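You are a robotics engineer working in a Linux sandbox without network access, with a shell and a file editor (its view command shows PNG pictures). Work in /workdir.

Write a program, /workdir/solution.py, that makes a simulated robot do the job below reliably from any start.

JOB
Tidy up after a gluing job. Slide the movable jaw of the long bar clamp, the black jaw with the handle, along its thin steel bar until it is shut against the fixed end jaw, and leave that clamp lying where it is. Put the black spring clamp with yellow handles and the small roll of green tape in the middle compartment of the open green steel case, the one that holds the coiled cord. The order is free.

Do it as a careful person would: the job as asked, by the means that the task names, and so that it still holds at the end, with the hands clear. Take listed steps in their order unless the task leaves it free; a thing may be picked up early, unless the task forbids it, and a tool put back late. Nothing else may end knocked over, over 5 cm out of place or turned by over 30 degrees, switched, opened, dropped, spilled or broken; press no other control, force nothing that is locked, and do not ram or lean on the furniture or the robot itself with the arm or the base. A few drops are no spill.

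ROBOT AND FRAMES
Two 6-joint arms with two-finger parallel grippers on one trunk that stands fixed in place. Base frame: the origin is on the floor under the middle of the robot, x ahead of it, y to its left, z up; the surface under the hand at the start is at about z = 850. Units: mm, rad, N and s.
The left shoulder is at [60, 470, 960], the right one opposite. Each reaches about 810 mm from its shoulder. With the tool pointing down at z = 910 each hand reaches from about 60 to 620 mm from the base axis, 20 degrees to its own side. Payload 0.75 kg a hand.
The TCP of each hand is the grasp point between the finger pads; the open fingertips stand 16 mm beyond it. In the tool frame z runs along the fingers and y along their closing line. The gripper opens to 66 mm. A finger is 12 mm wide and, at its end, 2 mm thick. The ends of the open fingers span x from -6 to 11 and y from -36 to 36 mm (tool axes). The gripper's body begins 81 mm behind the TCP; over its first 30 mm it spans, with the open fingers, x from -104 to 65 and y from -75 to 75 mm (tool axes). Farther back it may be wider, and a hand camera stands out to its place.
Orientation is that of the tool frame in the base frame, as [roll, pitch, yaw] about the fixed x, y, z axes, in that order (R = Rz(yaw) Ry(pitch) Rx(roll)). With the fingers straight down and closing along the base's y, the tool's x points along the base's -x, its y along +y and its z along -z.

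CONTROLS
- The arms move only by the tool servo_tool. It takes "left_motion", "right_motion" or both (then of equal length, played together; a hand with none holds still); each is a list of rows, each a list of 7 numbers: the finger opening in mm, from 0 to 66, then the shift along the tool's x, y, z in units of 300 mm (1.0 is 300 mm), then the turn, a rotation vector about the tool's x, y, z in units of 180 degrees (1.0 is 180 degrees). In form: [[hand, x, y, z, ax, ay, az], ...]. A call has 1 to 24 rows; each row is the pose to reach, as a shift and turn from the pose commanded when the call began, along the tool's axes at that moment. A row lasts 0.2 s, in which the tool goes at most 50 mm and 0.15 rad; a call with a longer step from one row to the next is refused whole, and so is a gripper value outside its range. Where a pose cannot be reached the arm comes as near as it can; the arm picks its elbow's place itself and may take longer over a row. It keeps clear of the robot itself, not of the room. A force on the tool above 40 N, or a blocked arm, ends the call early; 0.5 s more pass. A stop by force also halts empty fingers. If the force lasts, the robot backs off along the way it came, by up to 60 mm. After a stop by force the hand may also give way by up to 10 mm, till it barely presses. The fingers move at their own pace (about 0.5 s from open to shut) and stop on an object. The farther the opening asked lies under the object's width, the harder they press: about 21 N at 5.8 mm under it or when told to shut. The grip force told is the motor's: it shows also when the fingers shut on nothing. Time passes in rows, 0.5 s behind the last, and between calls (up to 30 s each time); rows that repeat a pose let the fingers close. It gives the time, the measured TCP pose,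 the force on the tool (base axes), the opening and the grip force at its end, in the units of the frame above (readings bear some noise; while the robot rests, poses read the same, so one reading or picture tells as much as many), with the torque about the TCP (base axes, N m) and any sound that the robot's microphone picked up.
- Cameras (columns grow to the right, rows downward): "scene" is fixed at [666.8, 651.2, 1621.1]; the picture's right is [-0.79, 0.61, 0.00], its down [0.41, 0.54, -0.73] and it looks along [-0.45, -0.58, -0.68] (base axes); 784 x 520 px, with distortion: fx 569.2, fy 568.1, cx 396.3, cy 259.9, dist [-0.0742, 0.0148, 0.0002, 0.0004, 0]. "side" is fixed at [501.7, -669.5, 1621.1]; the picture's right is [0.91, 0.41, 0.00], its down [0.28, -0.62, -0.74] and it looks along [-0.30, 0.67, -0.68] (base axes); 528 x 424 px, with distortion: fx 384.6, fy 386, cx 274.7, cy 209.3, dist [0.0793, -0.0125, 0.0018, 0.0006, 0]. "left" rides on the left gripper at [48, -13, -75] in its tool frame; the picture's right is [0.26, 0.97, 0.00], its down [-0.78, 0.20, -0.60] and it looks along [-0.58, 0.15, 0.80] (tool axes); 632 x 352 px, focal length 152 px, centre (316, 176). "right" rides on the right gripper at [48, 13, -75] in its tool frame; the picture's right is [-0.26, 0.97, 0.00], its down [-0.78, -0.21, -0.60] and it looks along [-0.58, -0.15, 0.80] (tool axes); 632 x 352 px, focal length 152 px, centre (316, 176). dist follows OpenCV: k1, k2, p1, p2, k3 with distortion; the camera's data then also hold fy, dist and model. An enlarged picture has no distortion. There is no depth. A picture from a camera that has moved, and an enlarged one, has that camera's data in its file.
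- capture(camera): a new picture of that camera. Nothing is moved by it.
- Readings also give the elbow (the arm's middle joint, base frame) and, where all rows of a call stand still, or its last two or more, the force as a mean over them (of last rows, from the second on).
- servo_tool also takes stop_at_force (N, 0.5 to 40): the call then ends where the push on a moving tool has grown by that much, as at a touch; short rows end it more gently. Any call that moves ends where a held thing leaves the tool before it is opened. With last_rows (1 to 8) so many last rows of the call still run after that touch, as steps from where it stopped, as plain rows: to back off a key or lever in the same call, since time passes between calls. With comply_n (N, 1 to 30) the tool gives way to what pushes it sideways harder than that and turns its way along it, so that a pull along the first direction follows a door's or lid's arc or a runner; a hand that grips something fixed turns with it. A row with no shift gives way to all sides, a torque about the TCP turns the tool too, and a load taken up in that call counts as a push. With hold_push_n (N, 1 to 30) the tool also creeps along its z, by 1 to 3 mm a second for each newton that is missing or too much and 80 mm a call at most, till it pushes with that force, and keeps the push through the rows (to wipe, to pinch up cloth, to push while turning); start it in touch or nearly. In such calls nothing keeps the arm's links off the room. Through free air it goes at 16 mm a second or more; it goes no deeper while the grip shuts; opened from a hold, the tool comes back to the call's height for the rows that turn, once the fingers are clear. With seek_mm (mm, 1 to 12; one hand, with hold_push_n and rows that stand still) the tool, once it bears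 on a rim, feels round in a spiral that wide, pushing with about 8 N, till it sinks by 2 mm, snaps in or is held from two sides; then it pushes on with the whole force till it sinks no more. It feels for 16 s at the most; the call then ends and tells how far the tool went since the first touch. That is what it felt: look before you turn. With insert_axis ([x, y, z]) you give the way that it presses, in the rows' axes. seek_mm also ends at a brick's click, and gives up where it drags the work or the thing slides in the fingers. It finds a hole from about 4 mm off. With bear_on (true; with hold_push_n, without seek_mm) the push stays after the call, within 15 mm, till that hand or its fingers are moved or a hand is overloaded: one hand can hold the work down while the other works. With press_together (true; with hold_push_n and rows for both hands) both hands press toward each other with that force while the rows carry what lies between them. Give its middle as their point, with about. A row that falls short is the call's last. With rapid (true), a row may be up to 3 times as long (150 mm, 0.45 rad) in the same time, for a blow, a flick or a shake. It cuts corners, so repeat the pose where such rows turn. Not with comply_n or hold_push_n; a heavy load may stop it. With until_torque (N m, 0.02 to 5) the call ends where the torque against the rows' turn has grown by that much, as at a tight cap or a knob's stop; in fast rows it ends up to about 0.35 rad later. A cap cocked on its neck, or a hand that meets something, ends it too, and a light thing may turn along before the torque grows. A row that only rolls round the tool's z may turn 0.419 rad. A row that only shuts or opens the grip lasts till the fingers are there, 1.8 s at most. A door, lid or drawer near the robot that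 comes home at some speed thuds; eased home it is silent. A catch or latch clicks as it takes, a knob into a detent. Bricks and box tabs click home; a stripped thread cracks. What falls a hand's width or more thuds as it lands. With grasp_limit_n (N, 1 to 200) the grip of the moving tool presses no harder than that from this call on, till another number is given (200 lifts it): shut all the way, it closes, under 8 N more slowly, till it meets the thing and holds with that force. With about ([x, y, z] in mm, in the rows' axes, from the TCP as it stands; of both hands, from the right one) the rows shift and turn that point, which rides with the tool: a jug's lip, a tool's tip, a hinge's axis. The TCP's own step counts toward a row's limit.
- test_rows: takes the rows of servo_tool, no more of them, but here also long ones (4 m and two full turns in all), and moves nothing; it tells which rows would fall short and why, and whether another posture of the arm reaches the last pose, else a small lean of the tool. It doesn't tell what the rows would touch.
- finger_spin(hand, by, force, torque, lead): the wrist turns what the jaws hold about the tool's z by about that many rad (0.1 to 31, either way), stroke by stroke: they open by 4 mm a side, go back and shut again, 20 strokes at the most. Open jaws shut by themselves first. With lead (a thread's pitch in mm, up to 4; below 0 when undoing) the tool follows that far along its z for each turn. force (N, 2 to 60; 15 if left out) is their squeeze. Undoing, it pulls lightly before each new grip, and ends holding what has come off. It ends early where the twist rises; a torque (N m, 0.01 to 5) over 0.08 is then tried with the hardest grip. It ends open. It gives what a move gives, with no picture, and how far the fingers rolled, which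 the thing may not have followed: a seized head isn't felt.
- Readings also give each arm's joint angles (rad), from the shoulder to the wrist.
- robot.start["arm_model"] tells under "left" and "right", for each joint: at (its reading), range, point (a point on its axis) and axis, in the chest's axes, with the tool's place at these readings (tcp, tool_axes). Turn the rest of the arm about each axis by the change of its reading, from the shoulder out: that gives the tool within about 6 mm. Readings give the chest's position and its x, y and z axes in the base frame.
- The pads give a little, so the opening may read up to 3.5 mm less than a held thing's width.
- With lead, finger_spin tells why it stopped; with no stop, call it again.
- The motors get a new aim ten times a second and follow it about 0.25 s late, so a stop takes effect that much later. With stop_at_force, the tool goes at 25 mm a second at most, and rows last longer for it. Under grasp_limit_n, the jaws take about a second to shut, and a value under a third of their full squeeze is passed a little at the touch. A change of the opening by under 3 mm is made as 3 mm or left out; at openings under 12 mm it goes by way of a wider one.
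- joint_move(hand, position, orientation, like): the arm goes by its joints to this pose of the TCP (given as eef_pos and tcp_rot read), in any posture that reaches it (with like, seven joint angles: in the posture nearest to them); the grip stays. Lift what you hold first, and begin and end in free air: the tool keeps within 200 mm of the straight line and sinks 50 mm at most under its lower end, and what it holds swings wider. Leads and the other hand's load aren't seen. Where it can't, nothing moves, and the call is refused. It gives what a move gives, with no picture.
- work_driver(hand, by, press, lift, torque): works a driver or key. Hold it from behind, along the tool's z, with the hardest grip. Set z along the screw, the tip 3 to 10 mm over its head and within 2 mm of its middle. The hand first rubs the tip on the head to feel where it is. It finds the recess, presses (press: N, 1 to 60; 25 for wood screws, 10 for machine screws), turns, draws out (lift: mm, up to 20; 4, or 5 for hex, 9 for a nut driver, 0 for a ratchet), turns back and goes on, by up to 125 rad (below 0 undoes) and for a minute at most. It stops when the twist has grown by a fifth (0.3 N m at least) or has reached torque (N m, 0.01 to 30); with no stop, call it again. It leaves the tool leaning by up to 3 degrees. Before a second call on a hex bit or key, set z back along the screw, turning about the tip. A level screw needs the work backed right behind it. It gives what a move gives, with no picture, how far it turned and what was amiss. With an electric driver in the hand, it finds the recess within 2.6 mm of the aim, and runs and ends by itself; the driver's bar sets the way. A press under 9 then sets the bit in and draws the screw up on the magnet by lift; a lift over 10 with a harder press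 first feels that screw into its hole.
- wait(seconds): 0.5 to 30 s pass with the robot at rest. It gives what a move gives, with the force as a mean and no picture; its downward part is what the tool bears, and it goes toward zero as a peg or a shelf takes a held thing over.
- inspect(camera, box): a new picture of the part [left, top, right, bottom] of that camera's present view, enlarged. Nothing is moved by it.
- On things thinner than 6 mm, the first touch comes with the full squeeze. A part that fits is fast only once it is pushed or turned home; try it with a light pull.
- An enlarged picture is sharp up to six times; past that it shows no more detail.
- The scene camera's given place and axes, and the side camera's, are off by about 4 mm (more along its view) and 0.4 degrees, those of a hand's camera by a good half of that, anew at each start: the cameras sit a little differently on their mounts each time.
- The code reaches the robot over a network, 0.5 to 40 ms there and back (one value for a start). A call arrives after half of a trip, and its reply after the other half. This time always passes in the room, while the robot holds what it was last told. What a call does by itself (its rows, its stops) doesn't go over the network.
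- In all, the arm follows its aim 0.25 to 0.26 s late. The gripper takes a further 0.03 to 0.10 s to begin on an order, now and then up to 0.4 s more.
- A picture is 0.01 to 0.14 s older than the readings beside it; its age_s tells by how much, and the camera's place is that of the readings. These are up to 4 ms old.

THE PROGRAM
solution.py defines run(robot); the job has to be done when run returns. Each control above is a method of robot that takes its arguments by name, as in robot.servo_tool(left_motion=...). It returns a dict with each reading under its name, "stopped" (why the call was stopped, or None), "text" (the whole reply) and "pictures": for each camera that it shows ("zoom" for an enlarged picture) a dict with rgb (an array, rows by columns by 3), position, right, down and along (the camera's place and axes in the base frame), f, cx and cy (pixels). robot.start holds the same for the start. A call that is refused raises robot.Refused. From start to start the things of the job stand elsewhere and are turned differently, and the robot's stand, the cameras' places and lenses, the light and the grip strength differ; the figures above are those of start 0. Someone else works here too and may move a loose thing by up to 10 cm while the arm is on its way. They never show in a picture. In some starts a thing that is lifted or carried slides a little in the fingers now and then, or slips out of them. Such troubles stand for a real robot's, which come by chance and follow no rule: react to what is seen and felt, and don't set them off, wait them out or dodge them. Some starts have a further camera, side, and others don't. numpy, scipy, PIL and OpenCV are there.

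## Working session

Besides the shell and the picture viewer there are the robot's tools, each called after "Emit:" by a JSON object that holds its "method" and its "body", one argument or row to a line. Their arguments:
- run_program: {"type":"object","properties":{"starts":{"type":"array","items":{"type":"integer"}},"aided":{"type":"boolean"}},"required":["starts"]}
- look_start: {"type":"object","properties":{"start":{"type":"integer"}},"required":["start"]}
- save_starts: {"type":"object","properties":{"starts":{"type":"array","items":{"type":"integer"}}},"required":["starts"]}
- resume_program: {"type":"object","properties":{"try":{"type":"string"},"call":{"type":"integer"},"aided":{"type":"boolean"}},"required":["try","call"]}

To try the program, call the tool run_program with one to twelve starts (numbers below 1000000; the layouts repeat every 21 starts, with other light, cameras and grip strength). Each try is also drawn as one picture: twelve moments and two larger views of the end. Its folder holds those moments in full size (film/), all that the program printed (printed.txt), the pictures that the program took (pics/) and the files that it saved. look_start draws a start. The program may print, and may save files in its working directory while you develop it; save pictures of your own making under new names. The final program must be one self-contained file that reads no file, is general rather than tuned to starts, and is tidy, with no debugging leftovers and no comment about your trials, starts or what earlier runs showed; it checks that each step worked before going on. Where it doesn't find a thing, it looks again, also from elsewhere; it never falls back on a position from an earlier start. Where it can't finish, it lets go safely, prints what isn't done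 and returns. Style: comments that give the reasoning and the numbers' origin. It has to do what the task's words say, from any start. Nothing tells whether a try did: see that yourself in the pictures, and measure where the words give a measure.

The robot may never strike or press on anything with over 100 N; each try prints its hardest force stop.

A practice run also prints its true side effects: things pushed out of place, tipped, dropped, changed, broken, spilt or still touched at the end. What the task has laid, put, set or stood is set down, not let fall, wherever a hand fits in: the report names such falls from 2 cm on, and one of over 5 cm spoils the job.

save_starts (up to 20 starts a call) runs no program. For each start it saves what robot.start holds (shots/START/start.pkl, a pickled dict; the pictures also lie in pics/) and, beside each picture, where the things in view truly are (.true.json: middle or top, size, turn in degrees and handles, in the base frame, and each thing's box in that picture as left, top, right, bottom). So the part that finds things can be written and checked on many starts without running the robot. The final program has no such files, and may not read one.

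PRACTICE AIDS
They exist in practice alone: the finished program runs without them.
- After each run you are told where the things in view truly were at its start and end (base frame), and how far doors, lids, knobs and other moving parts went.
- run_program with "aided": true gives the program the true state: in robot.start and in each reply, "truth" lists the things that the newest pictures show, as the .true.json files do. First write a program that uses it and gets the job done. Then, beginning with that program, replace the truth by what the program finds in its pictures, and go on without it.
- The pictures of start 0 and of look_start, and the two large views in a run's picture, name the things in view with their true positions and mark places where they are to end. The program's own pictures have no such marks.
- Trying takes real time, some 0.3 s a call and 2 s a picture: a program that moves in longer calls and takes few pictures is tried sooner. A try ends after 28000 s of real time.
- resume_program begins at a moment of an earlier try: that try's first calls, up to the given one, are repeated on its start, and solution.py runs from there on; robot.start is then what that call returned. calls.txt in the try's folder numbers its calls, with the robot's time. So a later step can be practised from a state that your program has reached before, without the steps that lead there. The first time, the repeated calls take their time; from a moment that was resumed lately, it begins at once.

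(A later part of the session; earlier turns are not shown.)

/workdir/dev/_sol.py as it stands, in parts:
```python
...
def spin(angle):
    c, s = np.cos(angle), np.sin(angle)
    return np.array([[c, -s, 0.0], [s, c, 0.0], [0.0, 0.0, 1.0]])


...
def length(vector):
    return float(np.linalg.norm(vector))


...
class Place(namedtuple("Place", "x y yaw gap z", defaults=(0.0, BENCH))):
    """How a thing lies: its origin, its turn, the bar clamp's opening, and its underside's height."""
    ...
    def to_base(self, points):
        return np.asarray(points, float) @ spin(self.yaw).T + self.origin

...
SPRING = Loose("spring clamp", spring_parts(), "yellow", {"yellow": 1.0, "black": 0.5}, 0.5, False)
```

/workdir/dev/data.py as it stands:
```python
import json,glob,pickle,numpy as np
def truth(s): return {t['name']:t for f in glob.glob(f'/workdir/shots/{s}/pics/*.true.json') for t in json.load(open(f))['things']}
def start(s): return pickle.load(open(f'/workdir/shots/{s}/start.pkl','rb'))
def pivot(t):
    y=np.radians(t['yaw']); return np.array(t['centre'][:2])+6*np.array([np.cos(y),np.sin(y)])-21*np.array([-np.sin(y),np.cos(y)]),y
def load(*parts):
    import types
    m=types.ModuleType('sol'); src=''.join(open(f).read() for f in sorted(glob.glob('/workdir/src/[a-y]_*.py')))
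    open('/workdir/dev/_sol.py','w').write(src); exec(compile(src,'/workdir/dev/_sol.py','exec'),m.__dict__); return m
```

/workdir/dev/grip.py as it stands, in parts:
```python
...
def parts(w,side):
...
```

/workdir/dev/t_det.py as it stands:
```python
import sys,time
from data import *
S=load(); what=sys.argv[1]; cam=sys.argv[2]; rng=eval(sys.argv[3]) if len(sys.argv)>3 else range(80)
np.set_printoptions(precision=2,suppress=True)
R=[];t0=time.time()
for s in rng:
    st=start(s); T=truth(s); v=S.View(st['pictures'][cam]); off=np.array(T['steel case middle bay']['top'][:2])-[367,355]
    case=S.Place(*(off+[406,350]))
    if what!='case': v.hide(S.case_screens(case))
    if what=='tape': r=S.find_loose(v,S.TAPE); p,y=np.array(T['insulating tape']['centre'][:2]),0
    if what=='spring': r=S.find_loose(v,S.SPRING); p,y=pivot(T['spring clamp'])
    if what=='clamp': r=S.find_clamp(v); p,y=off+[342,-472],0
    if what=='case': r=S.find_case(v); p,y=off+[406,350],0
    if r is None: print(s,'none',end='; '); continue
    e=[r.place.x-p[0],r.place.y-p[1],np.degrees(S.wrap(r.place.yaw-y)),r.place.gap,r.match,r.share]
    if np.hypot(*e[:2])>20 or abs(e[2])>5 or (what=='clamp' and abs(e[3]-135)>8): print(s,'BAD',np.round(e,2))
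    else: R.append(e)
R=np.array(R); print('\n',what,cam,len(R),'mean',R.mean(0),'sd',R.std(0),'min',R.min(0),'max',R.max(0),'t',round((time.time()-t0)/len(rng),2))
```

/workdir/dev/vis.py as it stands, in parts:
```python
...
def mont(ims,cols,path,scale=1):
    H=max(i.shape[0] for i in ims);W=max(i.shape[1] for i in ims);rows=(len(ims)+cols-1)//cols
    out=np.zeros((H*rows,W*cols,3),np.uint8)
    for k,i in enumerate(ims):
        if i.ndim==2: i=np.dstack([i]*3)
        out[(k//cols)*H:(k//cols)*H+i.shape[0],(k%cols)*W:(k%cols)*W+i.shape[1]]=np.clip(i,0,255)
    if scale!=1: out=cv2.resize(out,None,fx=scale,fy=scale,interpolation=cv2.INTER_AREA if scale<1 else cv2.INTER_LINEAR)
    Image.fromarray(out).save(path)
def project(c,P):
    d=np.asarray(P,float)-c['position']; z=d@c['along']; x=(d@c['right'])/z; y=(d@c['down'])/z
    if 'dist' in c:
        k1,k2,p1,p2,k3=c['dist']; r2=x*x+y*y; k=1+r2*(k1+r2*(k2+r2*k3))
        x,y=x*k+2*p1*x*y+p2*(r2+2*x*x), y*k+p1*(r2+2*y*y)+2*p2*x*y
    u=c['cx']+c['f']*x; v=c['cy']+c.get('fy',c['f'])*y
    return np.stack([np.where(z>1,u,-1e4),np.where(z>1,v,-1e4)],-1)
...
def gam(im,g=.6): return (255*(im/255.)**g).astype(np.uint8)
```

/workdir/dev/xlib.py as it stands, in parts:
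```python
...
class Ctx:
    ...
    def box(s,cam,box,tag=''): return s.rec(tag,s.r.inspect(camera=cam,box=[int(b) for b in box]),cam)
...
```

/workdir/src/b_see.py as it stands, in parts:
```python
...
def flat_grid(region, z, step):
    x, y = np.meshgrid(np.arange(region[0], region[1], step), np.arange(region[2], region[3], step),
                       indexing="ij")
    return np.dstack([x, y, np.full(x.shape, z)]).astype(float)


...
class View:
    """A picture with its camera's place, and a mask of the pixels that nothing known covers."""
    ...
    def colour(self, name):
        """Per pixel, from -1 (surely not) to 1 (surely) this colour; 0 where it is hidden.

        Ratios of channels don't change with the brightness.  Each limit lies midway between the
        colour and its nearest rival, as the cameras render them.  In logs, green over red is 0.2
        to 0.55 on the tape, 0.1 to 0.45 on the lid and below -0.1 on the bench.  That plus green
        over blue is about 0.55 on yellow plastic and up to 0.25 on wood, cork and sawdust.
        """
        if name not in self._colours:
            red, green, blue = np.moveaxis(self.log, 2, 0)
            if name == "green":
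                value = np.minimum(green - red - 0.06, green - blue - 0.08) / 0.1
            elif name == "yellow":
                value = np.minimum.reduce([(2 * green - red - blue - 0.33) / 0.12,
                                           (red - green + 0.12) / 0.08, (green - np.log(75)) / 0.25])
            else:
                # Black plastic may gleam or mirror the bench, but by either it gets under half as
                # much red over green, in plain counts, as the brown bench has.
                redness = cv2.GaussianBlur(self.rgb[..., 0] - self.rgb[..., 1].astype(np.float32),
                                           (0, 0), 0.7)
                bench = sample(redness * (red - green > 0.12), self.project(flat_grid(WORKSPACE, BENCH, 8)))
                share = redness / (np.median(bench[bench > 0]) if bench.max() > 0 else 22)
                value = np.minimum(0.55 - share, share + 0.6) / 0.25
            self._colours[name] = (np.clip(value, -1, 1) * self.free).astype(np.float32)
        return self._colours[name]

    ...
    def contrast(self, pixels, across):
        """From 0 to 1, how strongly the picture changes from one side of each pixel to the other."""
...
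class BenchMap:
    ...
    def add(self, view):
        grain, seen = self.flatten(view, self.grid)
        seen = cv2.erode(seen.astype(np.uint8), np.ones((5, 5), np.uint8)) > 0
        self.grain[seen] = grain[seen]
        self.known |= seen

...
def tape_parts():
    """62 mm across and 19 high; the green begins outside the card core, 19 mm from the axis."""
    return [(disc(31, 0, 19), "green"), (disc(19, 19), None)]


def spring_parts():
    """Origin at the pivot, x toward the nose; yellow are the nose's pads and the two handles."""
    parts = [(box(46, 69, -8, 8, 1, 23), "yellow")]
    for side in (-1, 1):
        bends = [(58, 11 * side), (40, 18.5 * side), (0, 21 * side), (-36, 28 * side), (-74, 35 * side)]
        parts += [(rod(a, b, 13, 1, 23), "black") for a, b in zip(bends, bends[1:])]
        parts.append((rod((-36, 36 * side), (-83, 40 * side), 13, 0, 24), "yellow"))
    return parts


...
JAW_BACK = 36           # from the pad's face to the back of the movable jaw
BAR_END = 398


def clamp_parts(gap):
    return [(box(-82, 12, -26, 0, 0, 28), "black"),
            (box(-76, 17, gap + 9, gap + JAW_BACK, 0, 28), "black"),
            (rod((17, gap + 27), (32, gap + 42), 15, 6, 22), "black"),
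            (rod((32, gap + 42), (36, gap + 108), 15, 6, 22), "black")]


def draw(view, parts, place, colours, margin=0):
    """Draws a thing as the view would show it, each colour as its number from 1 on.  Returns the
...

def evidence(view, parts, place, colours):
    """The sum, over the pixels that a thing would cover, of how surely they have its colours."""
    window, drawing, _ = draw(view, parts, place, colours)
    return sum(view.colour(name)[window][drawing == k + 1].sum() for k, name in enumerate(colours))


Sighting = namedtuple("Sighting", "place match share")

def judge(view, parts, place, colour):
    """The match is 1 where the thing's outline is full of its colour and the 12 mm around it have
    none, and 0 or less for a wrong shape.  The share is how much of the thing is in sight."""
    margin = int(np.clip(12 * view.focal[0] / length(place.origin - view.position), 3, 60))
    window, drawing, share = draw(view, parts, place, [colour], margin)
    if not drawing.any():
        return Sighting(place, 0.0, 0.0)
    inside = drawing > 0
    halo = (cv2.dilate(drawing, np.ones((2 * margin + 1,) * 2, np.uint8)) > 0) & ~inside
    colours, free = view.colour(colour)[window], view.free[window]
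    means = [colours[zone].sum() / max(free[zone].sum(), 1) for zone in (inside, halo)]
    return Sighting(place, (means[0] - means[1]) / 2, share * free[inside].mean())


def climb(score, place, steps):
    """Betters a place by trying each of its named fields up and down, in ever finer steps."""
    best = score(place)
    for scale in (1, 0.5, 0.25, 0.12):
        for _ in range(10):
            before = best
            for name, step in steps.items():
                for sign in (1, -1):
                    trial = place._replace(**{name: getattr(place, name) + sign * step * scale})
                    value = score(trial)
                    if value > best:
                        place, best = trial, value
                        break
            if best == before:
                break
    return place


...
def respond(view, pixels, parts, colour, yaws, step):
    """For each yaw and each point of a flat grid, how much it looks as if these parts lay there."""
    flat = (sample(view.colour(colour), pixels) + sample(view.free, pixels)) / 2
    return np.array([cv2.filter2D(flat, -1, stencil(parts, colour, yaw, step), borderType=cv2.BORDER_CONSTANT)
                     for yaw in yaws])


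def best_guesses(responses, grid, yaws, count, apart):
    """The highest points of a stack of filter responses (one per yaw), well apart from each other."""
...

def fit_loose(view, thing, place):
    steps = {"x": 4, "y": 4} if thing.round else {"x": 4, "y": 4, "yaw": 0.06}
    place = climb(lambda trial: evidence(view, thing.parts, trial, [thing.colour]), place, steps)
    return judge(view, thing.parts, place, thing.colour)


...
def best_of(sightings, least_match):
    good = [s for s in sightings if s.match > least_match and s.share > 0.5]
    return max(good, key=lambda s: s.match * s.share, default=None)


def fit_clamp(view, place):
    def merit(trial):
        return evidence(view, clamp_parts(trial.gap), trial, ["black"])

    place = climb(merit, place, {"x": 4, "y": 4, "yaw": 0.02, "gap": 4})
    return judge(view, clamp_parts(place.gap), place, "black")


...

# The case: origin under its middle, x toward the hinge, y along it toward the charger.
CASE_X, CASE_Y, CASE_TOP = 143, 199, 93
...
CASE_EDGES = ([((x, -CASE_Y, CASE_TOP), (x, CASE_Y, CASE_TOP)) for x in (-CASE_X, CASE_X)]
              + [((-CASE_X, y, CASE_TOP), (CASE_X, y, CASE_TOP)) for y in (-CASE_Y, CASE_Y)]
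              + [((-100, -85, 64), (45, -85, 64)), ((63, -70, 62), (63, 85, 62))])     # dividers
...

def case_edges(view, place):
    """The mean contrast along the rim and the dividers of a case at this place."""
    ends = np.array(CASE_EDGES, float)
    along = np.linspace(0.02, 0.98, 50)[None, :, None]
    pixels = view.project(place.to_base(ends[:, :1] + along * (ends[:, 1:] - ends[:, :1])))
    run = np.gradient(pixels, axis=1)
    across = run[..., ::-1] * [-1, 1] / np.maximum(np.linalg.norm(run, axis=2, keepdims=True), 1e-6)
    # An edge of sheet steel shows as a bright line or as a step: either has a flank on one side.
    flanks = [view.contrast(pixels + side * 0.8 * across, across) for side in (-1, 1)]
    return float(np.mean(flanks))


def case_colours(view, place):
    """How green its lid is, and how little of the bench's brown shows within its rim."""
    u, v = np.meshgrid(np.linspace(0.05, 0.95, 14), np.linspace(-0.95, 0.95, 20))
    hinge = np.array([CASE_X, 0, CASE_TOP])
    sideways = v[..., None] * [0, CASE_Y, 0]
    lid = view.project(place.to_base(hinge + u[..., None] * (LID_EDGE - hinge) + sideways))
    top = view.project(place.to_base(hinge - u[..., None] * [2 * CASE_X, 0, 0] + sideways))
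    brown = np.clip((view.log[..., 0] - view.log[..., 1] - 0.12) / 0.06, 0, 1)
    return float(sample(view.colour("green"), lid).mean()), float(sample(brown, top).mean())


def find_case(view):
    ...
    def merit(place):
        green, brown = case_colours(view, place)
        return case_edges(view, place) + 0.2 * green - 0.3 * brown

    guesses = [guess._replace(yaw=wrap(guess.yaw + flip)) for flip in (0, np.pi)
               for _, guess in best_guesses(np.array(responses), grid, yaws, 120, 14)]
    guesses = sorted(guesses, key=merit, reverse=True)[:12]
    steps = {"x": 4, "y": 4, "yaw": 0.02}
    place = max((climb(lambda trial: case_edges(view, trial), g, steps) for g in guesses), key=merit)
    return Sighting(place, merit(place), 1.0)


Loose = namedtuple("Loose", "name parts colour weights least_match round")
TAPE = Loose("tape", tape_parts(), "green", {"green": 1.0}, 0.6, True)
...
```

```bash
cd /workdir/dev; sed -i 's/case=S.Place(\*(off+\[406,350\]))/case=S.Place(*(off+[406,350]),0)/' t_det.py;  export OMP_NUM_THREADS=1 OPENBLAS_NUM_THREADS=1; (timeout 100 python3 t_det.py tape scene; timeout 200 python3 t_det.py spring scene; timeout 250 python3 t_det.py clamp scene) > o1.txt 2>&1 &
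timeout 500 python3 t_det.py case scene > o2.txt 2>&1; wait; cat o1.txt o2.txt
```

```text
 tape scene 80 mean [1.14 0.06 0.   0.   0.88 0.97] sd [5.26 5.22 0.   0.   0.03 0.1 ] min [-10.   -12.     0.     0.     0.75   0.5 ] max [12.52 11.52  0.    0.    0.93  1.  ] t 0.07
14 none; 16 none; 17 none; 22 BAD [  80.05  -58.44 -109.01    0.      0.51    1.  ]
27 none; 33 BAD [ 68.02 -99.2  179.14   0.     0.53   1.  ]
35 BAD [ 15.63 125.02 176.41   0.     0.52   0.79]
36 none; 52 none; 54 none; 57 BAD [  2.   126.   179.14   0.     0.58   0.78]
59 none; 60 none; 70 BAD [ -78.76 -102.75  178.      0.      0.56    1.  ]
78 BAD [  -4.48  112.   -179.59    0.      0.6     0.76]

 spring scene 65 mean [ 0.22 -0.41  0.    0.    0.67  0.97] sd [5.17 5.27 0.84 0.   0.08 0.09] min [-11.73 -12.46  -1.44   0.     0.51   0.58] max [15.12 12.74  2.58  0.    0.81  1.  ] t 0.84
1 BAD [  20.8  -129.47    1.15  263.04    0.58    0.53]
2 BAD [ 27.87 -57.16   4.3  198.     0.65   0.51]
3 BAD [  99.52  568.48 -103.71    6.      0.53    0.83]
5 none; 8 BAD [ 18.92 -83.96   2.43 222.48   0.62   0.52]
9 BAD [-16.     5.48   8.87 -35.     0.6    1.  ]
13 none; 16 BAD [ 19.96 -80.     1.15 216.     0.61   0.5 ]
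17 BAD [ -2.69  20.6   -1.44 131.96   0.66   1.  ]
19 BAD [ -4.48   6.48  13.58 -34.48   0.59   1.  ]
20 BAD [  5.52 -83.52   0.29 228.     0.71   0.55]
29 none; 32 none; 34 none; 39 BAD [   9.   -178.      0.    312.      0.59    0.56]
40 none; 41 none; 43 BAD [   9.52 -132.      1.43  276.      0.62    0.52]
45 none; 46 none; 47 BAD [  6.76  -4.01   1.15 145.04   0.66   1.  ]
49 BAD [ 12.   -83.52   0.57 222.     0.62   0.51]
50 BAD [  25.77 -112.69    3.86  246.      0.66    0.52]
51 none; 54 BAD [ 12.    21.     0.   136.     0.63   1.  ]
55 BAD [  7.52  27.     0.29 131.     0.63   1.  ]
60 BAD [ 17.66  10.48   0.41 134.     0.55   1.  ]
65 none; 67 none; 69 none; 70 BAD [ -5.28  -7.     0.28 144.     0.58   1.  ]
71 none; 72 BAD [  10.44 -194.48    0.3   325.      0.63    0.57]
75 none; 
 clamp scene 46 mean [  7.62   2.94   0.37 137.02   0.62   0.99] sd [5.44 5.47 0.94 1.95 0.04 0.04] min [ -6.66 -12.    -1.99 132.     0.53   0.76] max [ 18.19  15.32   2.31 142.     0.7    1.  ] t 0.76
71 BAD [21.52 13.52 -1.01  0.    0.47  1.  ]

 case scene 79 mean [ 4.52 -1.35 -0.14  0.    0.79  1.  ] sd [5.06 5.82 0.42 0.   0.12 0.  ] min [ -6.   -15.52  -1.72   0.     0.47   1.  ] max [17.   12.48  1.15  0.    0.98  1.  ] t 2.69
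```

```bash
cd /workdir/dev; cat > ov.py <<'E'
import cv2,numpy as np
from vis import *
def overlay(S,v,parts,place,size=300,img=None,pad=1.25):
    outs=[v.project(place.to_base(p)) for p,_ in parts]; a=np.vstack(outs); c=(a.min(0)+a.max(0))/2; h=(a.max(0)-a.min(0)).max()/2*pad
    k=size/(2*h); M=np.array([[k,0,size/2-k*c[0]],[0,k,size/2-k*c[1]]])
    im=cv2.warpAffine(gam(v.rgb,.75) if img is None else img,M,(size,size),flags=cv2.INTER_CUBIC)
    for o,(p,n) in zip(outs,parts):
        q=cv2.convexHull(((o@M[:,:2].T+M[:,2])*16).astype(np.int32))
        cv2.polylines(im,[q],True,{'yellow':(255,0,255),'black':(0,255,255),'green':(255,0,0)}.get(n,(255,255,255)),1,cv2.LINE_AA,shift=4)
    return im
E
cat > v3.py <<'E'
from data import *
from ov import *
S=load(); ims=[]
L=pickle.load(open('/workdir/runs/005_start11/log.pkl','rb')); L2=pickle.load(open('/workdir/runs/007_start3/log.pkl','rb'))
for l in (L[3],L[8],L2[0],L2[1]):
    v=S.View(l['pic']); p,y=pivot(l['truth']['spring clamp'])
    r=S.fit_loose(v,S.SPRING,S.Place(*p,y)); print(r)
    ims+=[overlay(S,v,S.SPRING.parts,r.place,450),overlay(S,v,S.SPRING.parts,r.place,450,np.dstack([(v.colour('yellow')+1)*127,(v.colour('yellow')+1)*127,(v.colour('black')+1)*127]).astype(np.uint8))]
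for l in (L[0],L[1],L[5],L[6]):
    v=S.View(l['pic']); off=np.array(l['truth']['steel case middle bay']['top'][:2])-[367,355]
    r=S.fit_clamp(v,S.Place(*(off+[342,-472]),0,135)); print(r,off)
    ims+=[overlay(S,v,S.clamp_parts(r.place.gap),r.place,450),overlay(S,v,S.clamp_parts(r.place.gap),r.place,450,np.dstack([(v.colour('black')+1)*127]*3).astype(np.uint8))]
mont(ims,4,'h.png')
E
python3 v3.py
```

```text
Sighting(place=Place(x=np.float64(433.0561354183292), y=np.float64(15.418185584357694), yaw=np.float64(-2.3736477827122884), gap=0.0, z=850.0), match=np.float32(0.78775907), share=np.float64(1.0))
Sighting(place=Place(x=np.float64(433.57613541832916), y=np.float64(10.938185584357694), yaw=np.float64(-2.3736477827122884), gap=0.0, z=850.0), match=np.float32(0.7976219), share=np.float64(1.0))
Sighting(place=Place(x=np.float64(458.4532837823367), y=np.float64(92.27587157140533), yaw=np.float64(2.6354471705114375), gap=0.0, z=850.0), match=np.float32(0.7204938), share=np.float64(1.0))
Sighting(place=Place(x=np.float64(458.93328378233673), y=np.float64(91.27587157140533), yaw=np.float64(2.6354471705114375), gap=0.0, z=850.0), match=np.float32(0.7124631), share=np.float64(1.0))
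Sighting(place=Place(x=np.float64(349.52), y=np.float64(-465.52), yaw=0.0024, gap=133.52, z=850.0), match=np.float32(0.59787184), share=np.float64(1.0)) [0. 0.]
Sighting(place=Place(x=np.float64(352.96000000000004), y=np.float64(-470.4000000000001), yaw=0.0148, gap=138.87999999999994, z=850.0), match=np.float32(0.5625857), share=np.float64(0.5754787705309071)) [0. 0.]
Sighting(place=Place(x=np.float64(346.0), y=np.float64(-466.0), yaw=0, gap=131, z=850.0), match=np.float32(0.3826154), share=np.float64(1.0)) [0. 0.]
Sighting(place=Place(x=np.float64(346.0), y=np.float64(-471.0), yaw=0, gap=135, z=850.0), match=np.float32(0.66483325), share=np.float64(0.5396297744752966)) [0. 0.]
```

View /workdir/dev/h.png

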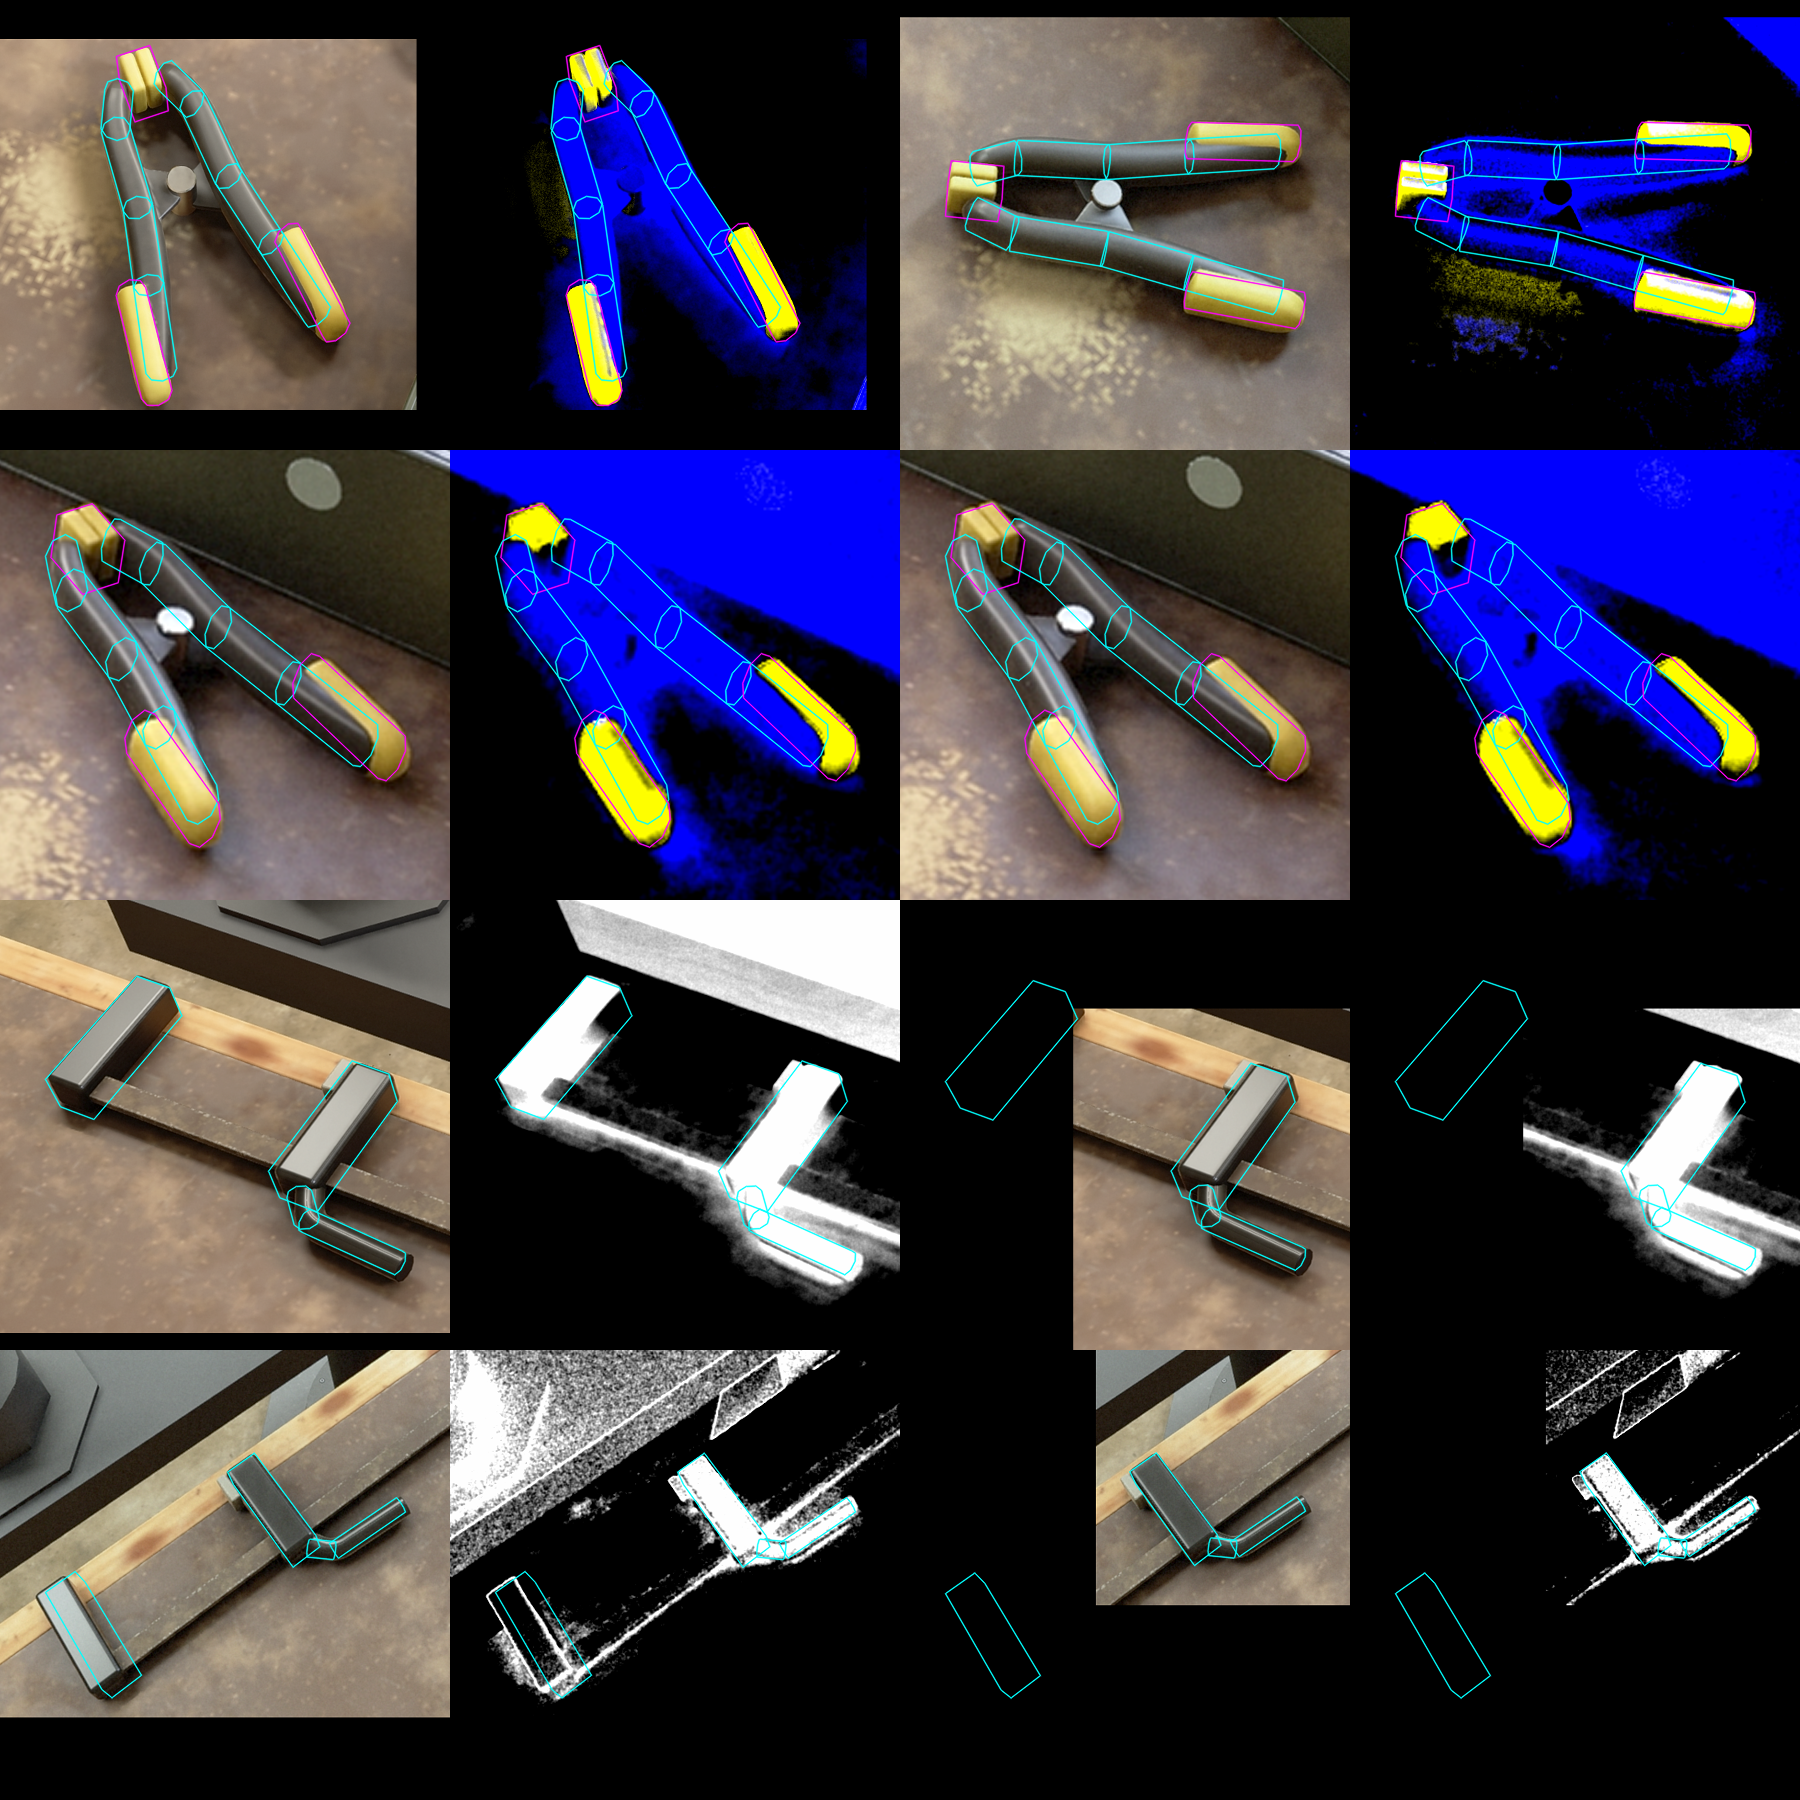

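```bash
cd /workdir; python3 - <<'E'
p='src/b_see.py'; s=open(p).read()
s=s.replace("value = np.minimum(0.55 - share, share + 0.6) / 0.25","value = np.minimum((0.55 - share) / 0.25, (red - green + 0.2) / 0.08)")
s=s.replace("(green - np.log(75)) / 0.25]","(green - np.log(62)) / 0.25]")
s=s.replace('''    parts = [(box(46, 69, -8, 8, 1, 23), "yellow")]
''','''    parts = [(box(u, u + 11, -8, 8, 2, 22), "yellow") for u in (47, 58)]
''')
s=s.replace('''        parts.append((rod((-36, 36 * side), (-83, 40 * side), 13, 0, 24), "yellow"))
''','''        grip = [(-37, 36 * side), (-74, 39 * side), (-82, 39 * side)]
        parts += [(rod(a, b, 12, 1, 23), "yellow") for a, b in zip(grip, grip[1:])]
''')
a=s.index("def judge("); b=s.index("def climb(")
s=s[:a]+'''def judge(view, parts, place, colours):
    """The match is 1 where a thing's outline is full of its colours and the 12 mm around have none
    of the first, and about 0 for anything else.  The share is how much of it is in sight."""
    margin = int(np.clip(12 * view.focal[0] / length(place.origin - view.position), 3, 60))
    window, drawing, share = draw(view, parts, place, colours, margin)
    inside = drawing == 1
    if not inside.any():
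        return Sighting(place, 0.0, 0.0)
    free = view.free[window]

    def amount(colour, zone):
        return (view.colour(colour)[window][zone].sum() / max(free[zone].sum(), 1) + 1) / 2

    halo = (cv2.dilate(inside.astype(np.uint8), np.ones((2 * margin + 1,) * 2, np.uint8)) > 0) & ~inside
    match = min(amount(name, drawing == k + 1) for k, name in enumerate(colours)) - amount(colours[0], halo)
    return Sighting(place, match, share * free[inside].mean())


def edge_contrast(view, edges, place):
    """The mean contrast along some straight edges of a thing at this place."""
    ends = np.array(edges, float)
    along = np.linspace(0.02, 0.98, 50)[None, :, None]
    pixels = view.project(place.to_base(ends[:, :1] + along * (ends[:, 1:] - ends[:, :1])))
    run = np.gradient(pixels, axis=1)
    across = run[..., ::-1] * [-1, 1] / np.maximum(np.linalg.norm(run, axis=2, keepdims=True), 1e-6)
    # An edge of steel shows as a bright line or as a step: either has a flank on one side.
    return float(np.mean([view.contrast(pixels + side * 0.8 * across, across) for side in (-1, 1)]))


'''+s[b:]
a=s.index("def case_edges("); b=s.index("def case_colours(")
s=s[:a]+s[b:]
s=s.replace("case_edges(view, place)","edge_contrast(view, CASE_EDGES, place)").replace("case_edges(view, trial)","edge_contrast(view, CASE_EDGES, trial)")
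a=s.index("def fit_loose("); b=s.index("# The case: origin")
s=s[:a]+'''def best_of(sightings, least_match, least_share):
    good = [s for s in sightings if s.match > least_match and s.share > least_share]
    return max(good, key=lambda s: s.match * s.share, default=None)


def fit_loose(view, thing, place):
    """Shadows pass for black, so only the bright colour tells just where the thing lies."""
    steps = {"x": 4, "y": 4} if thing.round else {"x": 4, "y": 4, "yaw": 0.06}
    place = climb(lambda trial: evidence(view, thing.parts, trial, thing.colours[0]), place, steps)
    return judge(view, thing.parts, place, thing.colours)


def find_loose(view, thing, region=WORKSPACE, z=BENCH):
    """Looks for the tape or the spring clamp lying flat at height z.  Returns a Sighting or None."""
    step = 3.0
    grid = flat_grid(region, z + 16, step)
    pixels = view.project(grid)
    yaws = [0.0] if thing.round else np.radians(np.arange(0, 360, 6))
    responses = sum(respond(view, pixels, thing.parts, name, yaws, step) / (k + 1)
                    for k, name in enumerate(thing.colours))
    sightings = [fit_loose(view, thing, guess._replace(z=z))
                 for response, guess in best_guesses(responses, grid, yaws, 4, 30) if response > 0.2]
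    return best_of(sightings, 0.55, thing.least_share)


def fit_clamp(view, place):
    place = climb(lambda trial: evidence(view, clamp_parts(trial.gap), trial, "black"), place,
                  {"x": 4, "y": 4, "yaw": 0.02, "gap": 4})
    return judge(view, clamp_parts(place.gap), place, ["black"])


def fit_bar(view, place):
    """The jaws leave the clamp's turn open by some degrees; the bar's two long edges settle it."""
    edges = [((x, y0, BAR_TOP), (x, y1, BAR_TOP)) for x in (-BAR_WIDTH / 2, BAR_WIDTH / 2)
             for y0, y1 in ((0, BAR_END / 2), (BAR_END / 2, BAR_END))]
    pivot = [0, place.gap / 2, 0]
    trials = []
    for aside, swing in itertools.product(np.arange(-14, 14.1), np.radians(np.arange(-3, 3.1, 0.25))):
        x, y, _ = place.to_base(np.add(pivot, [aside, 0, 0])) - spin(place.yaw + swing) @ pivot
        trials.append(Place(x, y, place.yaw + swing, place.gap))
    return max(trials, key=lambda trial: edge_contrast(view, edges, trial))


def find_clamp(view):
    """Looks for the bar clamp: first for the movable jaw with its handle and the bar through it,
    then along the bar for the fixed jaw."""
    step = 4.0
    grid = flat_grid(WORKSPACE, BENCH + 16, step)
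    yaws = np.radians(np.arange(0, 360, 5))
    slider = clamp_parts(0.0)[1:] + [(box(-7, 7, -30, 150, 11, BAR_TOP), "black")]
    responses = respond(view, view.project(grid), slider, "black", yaws, step)
    sightings = []
    for _, guess in best_guesses(responses, grid, yaws, 6, 30):
        guess = climb(lambda trial: evidence(view, slider, trial, "black"), guess,
                      {"x": 4, "y": 4, "yaw": 0.04})
        ends = [Place(*guess.to_base([0, -gap, 0])[:2], guess.yaw, gap) for gap in range(0, 330, 6)]
        end = best_of([judge(view, clamp_parts(0.0)[:1], place, ["black"]) for place in ends], 0.25, 0.6)
        if end:
            sightings.append(fit_clamp(view, end.place))
    return best_of([s for s in sightings if s.place.gap > -10], 0.5, 0.8)


'''+s[b:]
s=s.replace('''def evidence(view, parts, place, colours):
    """The sum, over the pixels that a thing would cover, of how surely they have its colours."""
    window, drawing, _ = draw(view, parts, place, colours)
    return sum(view.colour(name)[window][drawing == k + 1].sum() for k, name in enumerate(colours))
''','''def evidence(view, parts, place, colour):
    """The sum, over the pixels that a thing's parts of one colour would cover, of how surely they have it."""
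    window, drawing, _ = draw(view, parts, place, [colour])
    return view.colour(colour)[window][drawing > 0].sum()
''')
s=s.replace("BAR_END = 398\n","BAR_END, BAR_WIDTH, BAR_TOP = 398, 19, 17\n")
s=s[:s.index("Loose = namedtuple")]+'''Loose = namedtuple("Loose", "name parts colours least_share round")
TAPE = Loose("tape", tape_parts(), ["green"], 0.45, True)
SPRING = Loose("spring clamp", spring_parts(), ["yellow", "black"], 0.7, False)
'''
open(p,'w').write(s)
E
cd dev; sed -i "s/    if what=='clamp': r=S.find_clamp(v); p,y=off+\[342,-472\],0/    if what=='clamp': r=S.find_clamp(v); p,y=off+[342,-472],0; r=r and r._replace(place=S.fit_bar(v,r.place))/" t_det.py
export OMP_NUM_THREADS=1 OPENBLAS_NUM_THREADS=1; (timeout 100 python3 t_det.py tape scene; timeout 200 python3 t_det.py spring scene;timeout 200 python3 t_det.py spring side ) > o1.txt 2>&1 &
(timeout 250 python3 t_det.py clamp scene;timeout 250 python3 t_det.py clamp side ) > o2.txt 2>&1; wait; cat o1.txt o2.txt
```

```text
 tape scene 80 mean [1.14 0.06 0.   0.   0.88 0.97] sd [5.26 5.22 0.   0.   0.03 0.1 ] min [-10.   -12.     0.     0.     0.75   0.5 ] max [12.52 11.52  0.    0.    0.93  1.  ] t 0.05
0 none; 17 none; 24 none; 27 none; 32 none; 36 none; 52 none; 54 none; 58 none; 59 none; 65 none; 70 none; 
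 spring scene 68 mean [ 0.54 -0.29  0.06  0.    0.71  0.99] sd [4.84 5.37 1.07 0.   0.05 0.04] min [-10.36 -12.46  -2.44   0.     0.56   0.79] max [16.12 12.78  2.86  0.    0.81  1.  ] t 0.81
1 none; 2 none; 7 none; 8 none; 16 none; 20 none; 22 none; 26 none; 28 none; 33 none; 35 none; 38 none; 41 none; 43 none; 44 none; 46 none; 48 none; 49 none; 52 none; 53 none; 58 none; 62 none; 69 none; 78 none; 79 none; 
 spring side 55 mean [-0.28  0.38 -0.1   0.    0.69  0.97] sd [3.44 3.66 0.98 0.   0.05 0.07] min [ -6.62 -10.    -2.     0.     0.58   0.71] max [10.02  8.78  2.    0.    0.81  1.  ] t 0.79
0 BAD [ 28.    -3.96   0.16 138.     0.62   1.  ]
1 none; 2 BAD [ 22.92   2.23   0.65 138.     0.63   0.95]
3 BAD [ 22.63   2.14  -0.18 136.52   0.59   1.  ]
5 none; 6 BAD [ 29.8   -0.98   0.14 138.48   0.63   1.  ]
8 BAD [ 21.01   0.91   0.04 137.     0.57   1.  ]
10 BAD [ 24.31  -1.8    0.01 138.48   0.65   1.  ]
11 BAD [ 24.04   8.91   0.31 133.04   0.58   1.  ]
13 none; 14 BAD [ 26.23   8.05  -0.31 132.     0.6    0.99]
16 BAD [ 24.84   1.11  -0.97 135.52   0.61   0.93]
17 BAD [ -3.8   20.15  -0.6  132.     0.66   1.  ]
19 BAD [ 24.06   5.19   0.11 137.     0.59   1.  ]
20 BAD [ 18.4    8.17   0.36 138.     0.69   1.  ]
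21 BAD [ 22.2    2.69  -0.05 136.     0.55   1.  ]
22 BAD [ 24.82   1.14   0.22 136.48   0.6    0.87]
23 BAD [ 19.96   1.26   0.08 138.     0.59   1.  ]
25 BAD [ 19.74   3.38  -0.07 138.52   0.67   1.  ]
26 BAD [ 25.41   6.17   0.36 136.     0.63   1.  ]
27 BAD [ 23.91   7.68   0.12 138.     0.62   1.  ]
29 none; 30 BAD [ 24.56  18.3   -0.07 132.     0.64   1.  ]
31 BAD [ 28.37   4.2    0.32 134.     0.58   1.  ]
32 none; 34 BAD [ 22.59  14.77  -0.03 136.     0.51   1.  ]
35 BAD [ 20.93   3.31   0.56 138.     0.62   0.85]
36 none; 38 BAD [ 22.63   0.7    0.   138.     0.64   1.  ]
39 BAD [ 22.29  -0.91   0.15 134.     0.62   1.  ]
40 none; 41 BAD [ 22.53  -4.13  -0.03 138.     0.55   1.  ]
44 BAD [ 26.57  -2.15   0.72 136.     0.63   1.  ]
45 BAD [ 23.62  -1.67   0.47 137.     0.63   0.87]
46 BAD [ 147.07  611.8  -177.42  126.96    0.53    0.87]
48 BAD [ 26.04   5.8   -0.   136.48   0.62   1.  ]
49 BAD [ 23.53   7.25   0.15 132.     0.62   0.99]
51 none; 53 BAD [ 23.5    4.19  -0.1  137.     0.59   1.  ]
54 BAD [ 26.3   21.     0.25 136.     0.63   1.  ]
55 BAD [ 21.45  26.15   0.1  132.     0.63   1.  ]
56 BAD [ 19.07  11.75   0.15 138.48   0.63   1.  ]
57 BAD [ 22.06   9.27  -0.35 133.     0.56   0.95]
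60 BAD [ 29.13   8.68   0.14 138.     0.54   1.  ]
64 BAD [ 18.64   8.76   0.31 137.52   0.67   0.95]
65 none; 66 BAD [ 24.49   0.14  -0.18 136.     0.6    1.  ]
67 none; 68 BAD [ 24.44   4.19   0.12 137.52   0.61   1.  ]
69 BAD [ 24.88   2.19  -0.53 136.     0.59   0.84]
70 BAD [  5.65 -13.26  -0.65 149.     0.57   1.  ]
71 BAD [152.56 453.4  -12.    22.     0.53   1.  ]
72 BAD [ 20.15  -4.71  -0.28 135.52   0.59   1.  ]
73 BAD [ 22.22  -6.21  -0.61 140.     0.66   1.  ]
74 BAD [ 22.25  -3.29  -0.18 136.     0.66   1.  ]
75 BAD [ 22.34  -1.84  -0.38 139.     0.52   1.  ]
79 none; 
 clamp scene 23 mean [ 14.07   1.89  -0.13 138.05   0.63   1.  ] sd [5.82 4.52 0.25 1.53 0.05 0.  ] min [ -3.49 -10.93  -0.71 136.     0.52   0.99] max [ 19.76   8.21   0.4  142.     0.7    1.  ] t 0.61
0 none; 1 BAD [ 15.87  26.27  -0.51 126.     0.54   1.  ]
3 BAD [ 22.49   3.24   0.26 136.     0.57   1.  ]
4 BAD [ 22.03   5.71  -0.1  136.     0.61   1.  ]
5 BAD [ 20.38   8.75  -0.81 138.     0.62   1.  ]
6 BAD [ 20.65   3.67  -0.13 138.     0.64   0.99]
8 BAD [  9.64  17.28  -1.1  124.     0.56   1.  ]
9 BAD [ 22.49   6.21   0.03 138.     0.65   0.94]
10 BAD [ 21.13   9.42   0.12 136.     0.62   1.  ]
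13 none; 14 BAD [ 26.34  -1.03   0.46 136.48   0.53   1.  ]
15 none; 16 none; 18 BAD [ 22.32   4.27   0.15 137.52   0.59   0.96]
21 BAD [ 22.31   3.15  -0.38 138.     0.62   0.96]
22 BAD [ 21.08  11.69   0.15 137.52   0.64   1.  ]
23 BAD [ 24.38  11.9   -0.43 134.     0.62   1.  ]
24 BAD [ 20.49   1.65  -0.03 139.     0.55   1.  ]
25 BAD [ 20.05   3.37   0.04 137.52   0.59   0.82]
27 BAD [ 21.     0.56  -0.46 138.     0.61   1.  ]
28 BAD [ 26.05   6.88   0.38 132.     0.56   1.  ]
30 BAD [ 23.36   2.83  -0.01 138.     0.6    1.  ]
33 none; 34 BAD [ 27.74  24.18   0.11 134.     0.51   1.  ]
35 BAD [ 31.17  18.39   0.47 134.     0.55   1.  ]
36 none; 37 BAD [ 16.99  14.58  -0.27 134.     0.63   1.  ]
38 BAD [ 13.16 -20.48  -0.25 163.     0.56   1.  ]
39 BAD [ 20.41   3.11   0.07 136.     0.61   1.  ]
40 BAD [ 18.02  13.93   0.2  137.     0.68   1.  ]
41 BAD [ 26.24  12.88   0.08 132.52   0.59   1.  ]
43 BAD [ 16.55  21.08   0.04 133.     0.54   1.  ]
44 BAD [ 26.47  -1.99  -0.11 138.     0.62   1.  ]
46 BAD [ 23.51  26.45   0.15 128.96   0.52   1.  ]
47 none; 48 BAD [ 18.92  -7.59  -1.06 138.52   0.53   1.  ]
51 BAD [ 22.69   7.13   0.32 140.     0.62   1.  ]
52 BAD [ 28.3   -1.62  -0.19 138.48   0.65   1.  ]
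53 BAD [  9.34  11.88  -0.04 144.     0.52   1.  ]
54 none; 55 none; 56 none; 57 BAD [ 18.47  14.08   0.18 133.     0.61   1.  ]
58 BAD [ 16.22  12.04  -0.1  136.     0.62   1.  ]
59 BAD [ 22.45   4.33   0.22 136.     0.54   0.95]
60 BAD [ 20.64   5.45  -0.29 135.52   0.6    1.  ]
61 BAD [ 23.04   5.13   0.06 134.     0.58   1.  ]
62 BAD [ 18.3   11.54   0.25 136.48   0.66   1.  ]
64 BAD [ 20.62   3.65   0.11 137.96   0.66   1.  ]
65 BAD [ 23.15   4.68   0.01 136.     0.6    0.98]
66 BAD [ 23.09   1.16   0.11 139.     0.61   1.  ]
67 BAD [ 20.66  13.15   0.11 132.48   0.62   1.  ]
68 none; 69 BAD [ 20.31   8.24  -0.16 136.     0.58   1.  ]
70 none; 71 none; 72 BAD [ 23.74  12.07   0.04 138.     0.64   1.  ]
75 none; 76 BAD [ 467.27 -340.9    22.27   20.      0.56    1.  ]
77 BAD [ 21.39   5.73  -0.08 137.     0.6    1.  ]
78 BAD [ 20.48  11.13   0.02 136.04   0.58   1.  ]
79 none; 
 clamp side 18 mean [ 12.68   2.5   -0.5  137.58   0.6    0.98] sd [7.93 4.9  1.16 2.06 0.05 0.04] min [ -8.42  -5.07  -4.89 134.     0.5    0.88] max [ 19.92  13.99   0.3  142.48   0.69   1.  ] t 0.6
```

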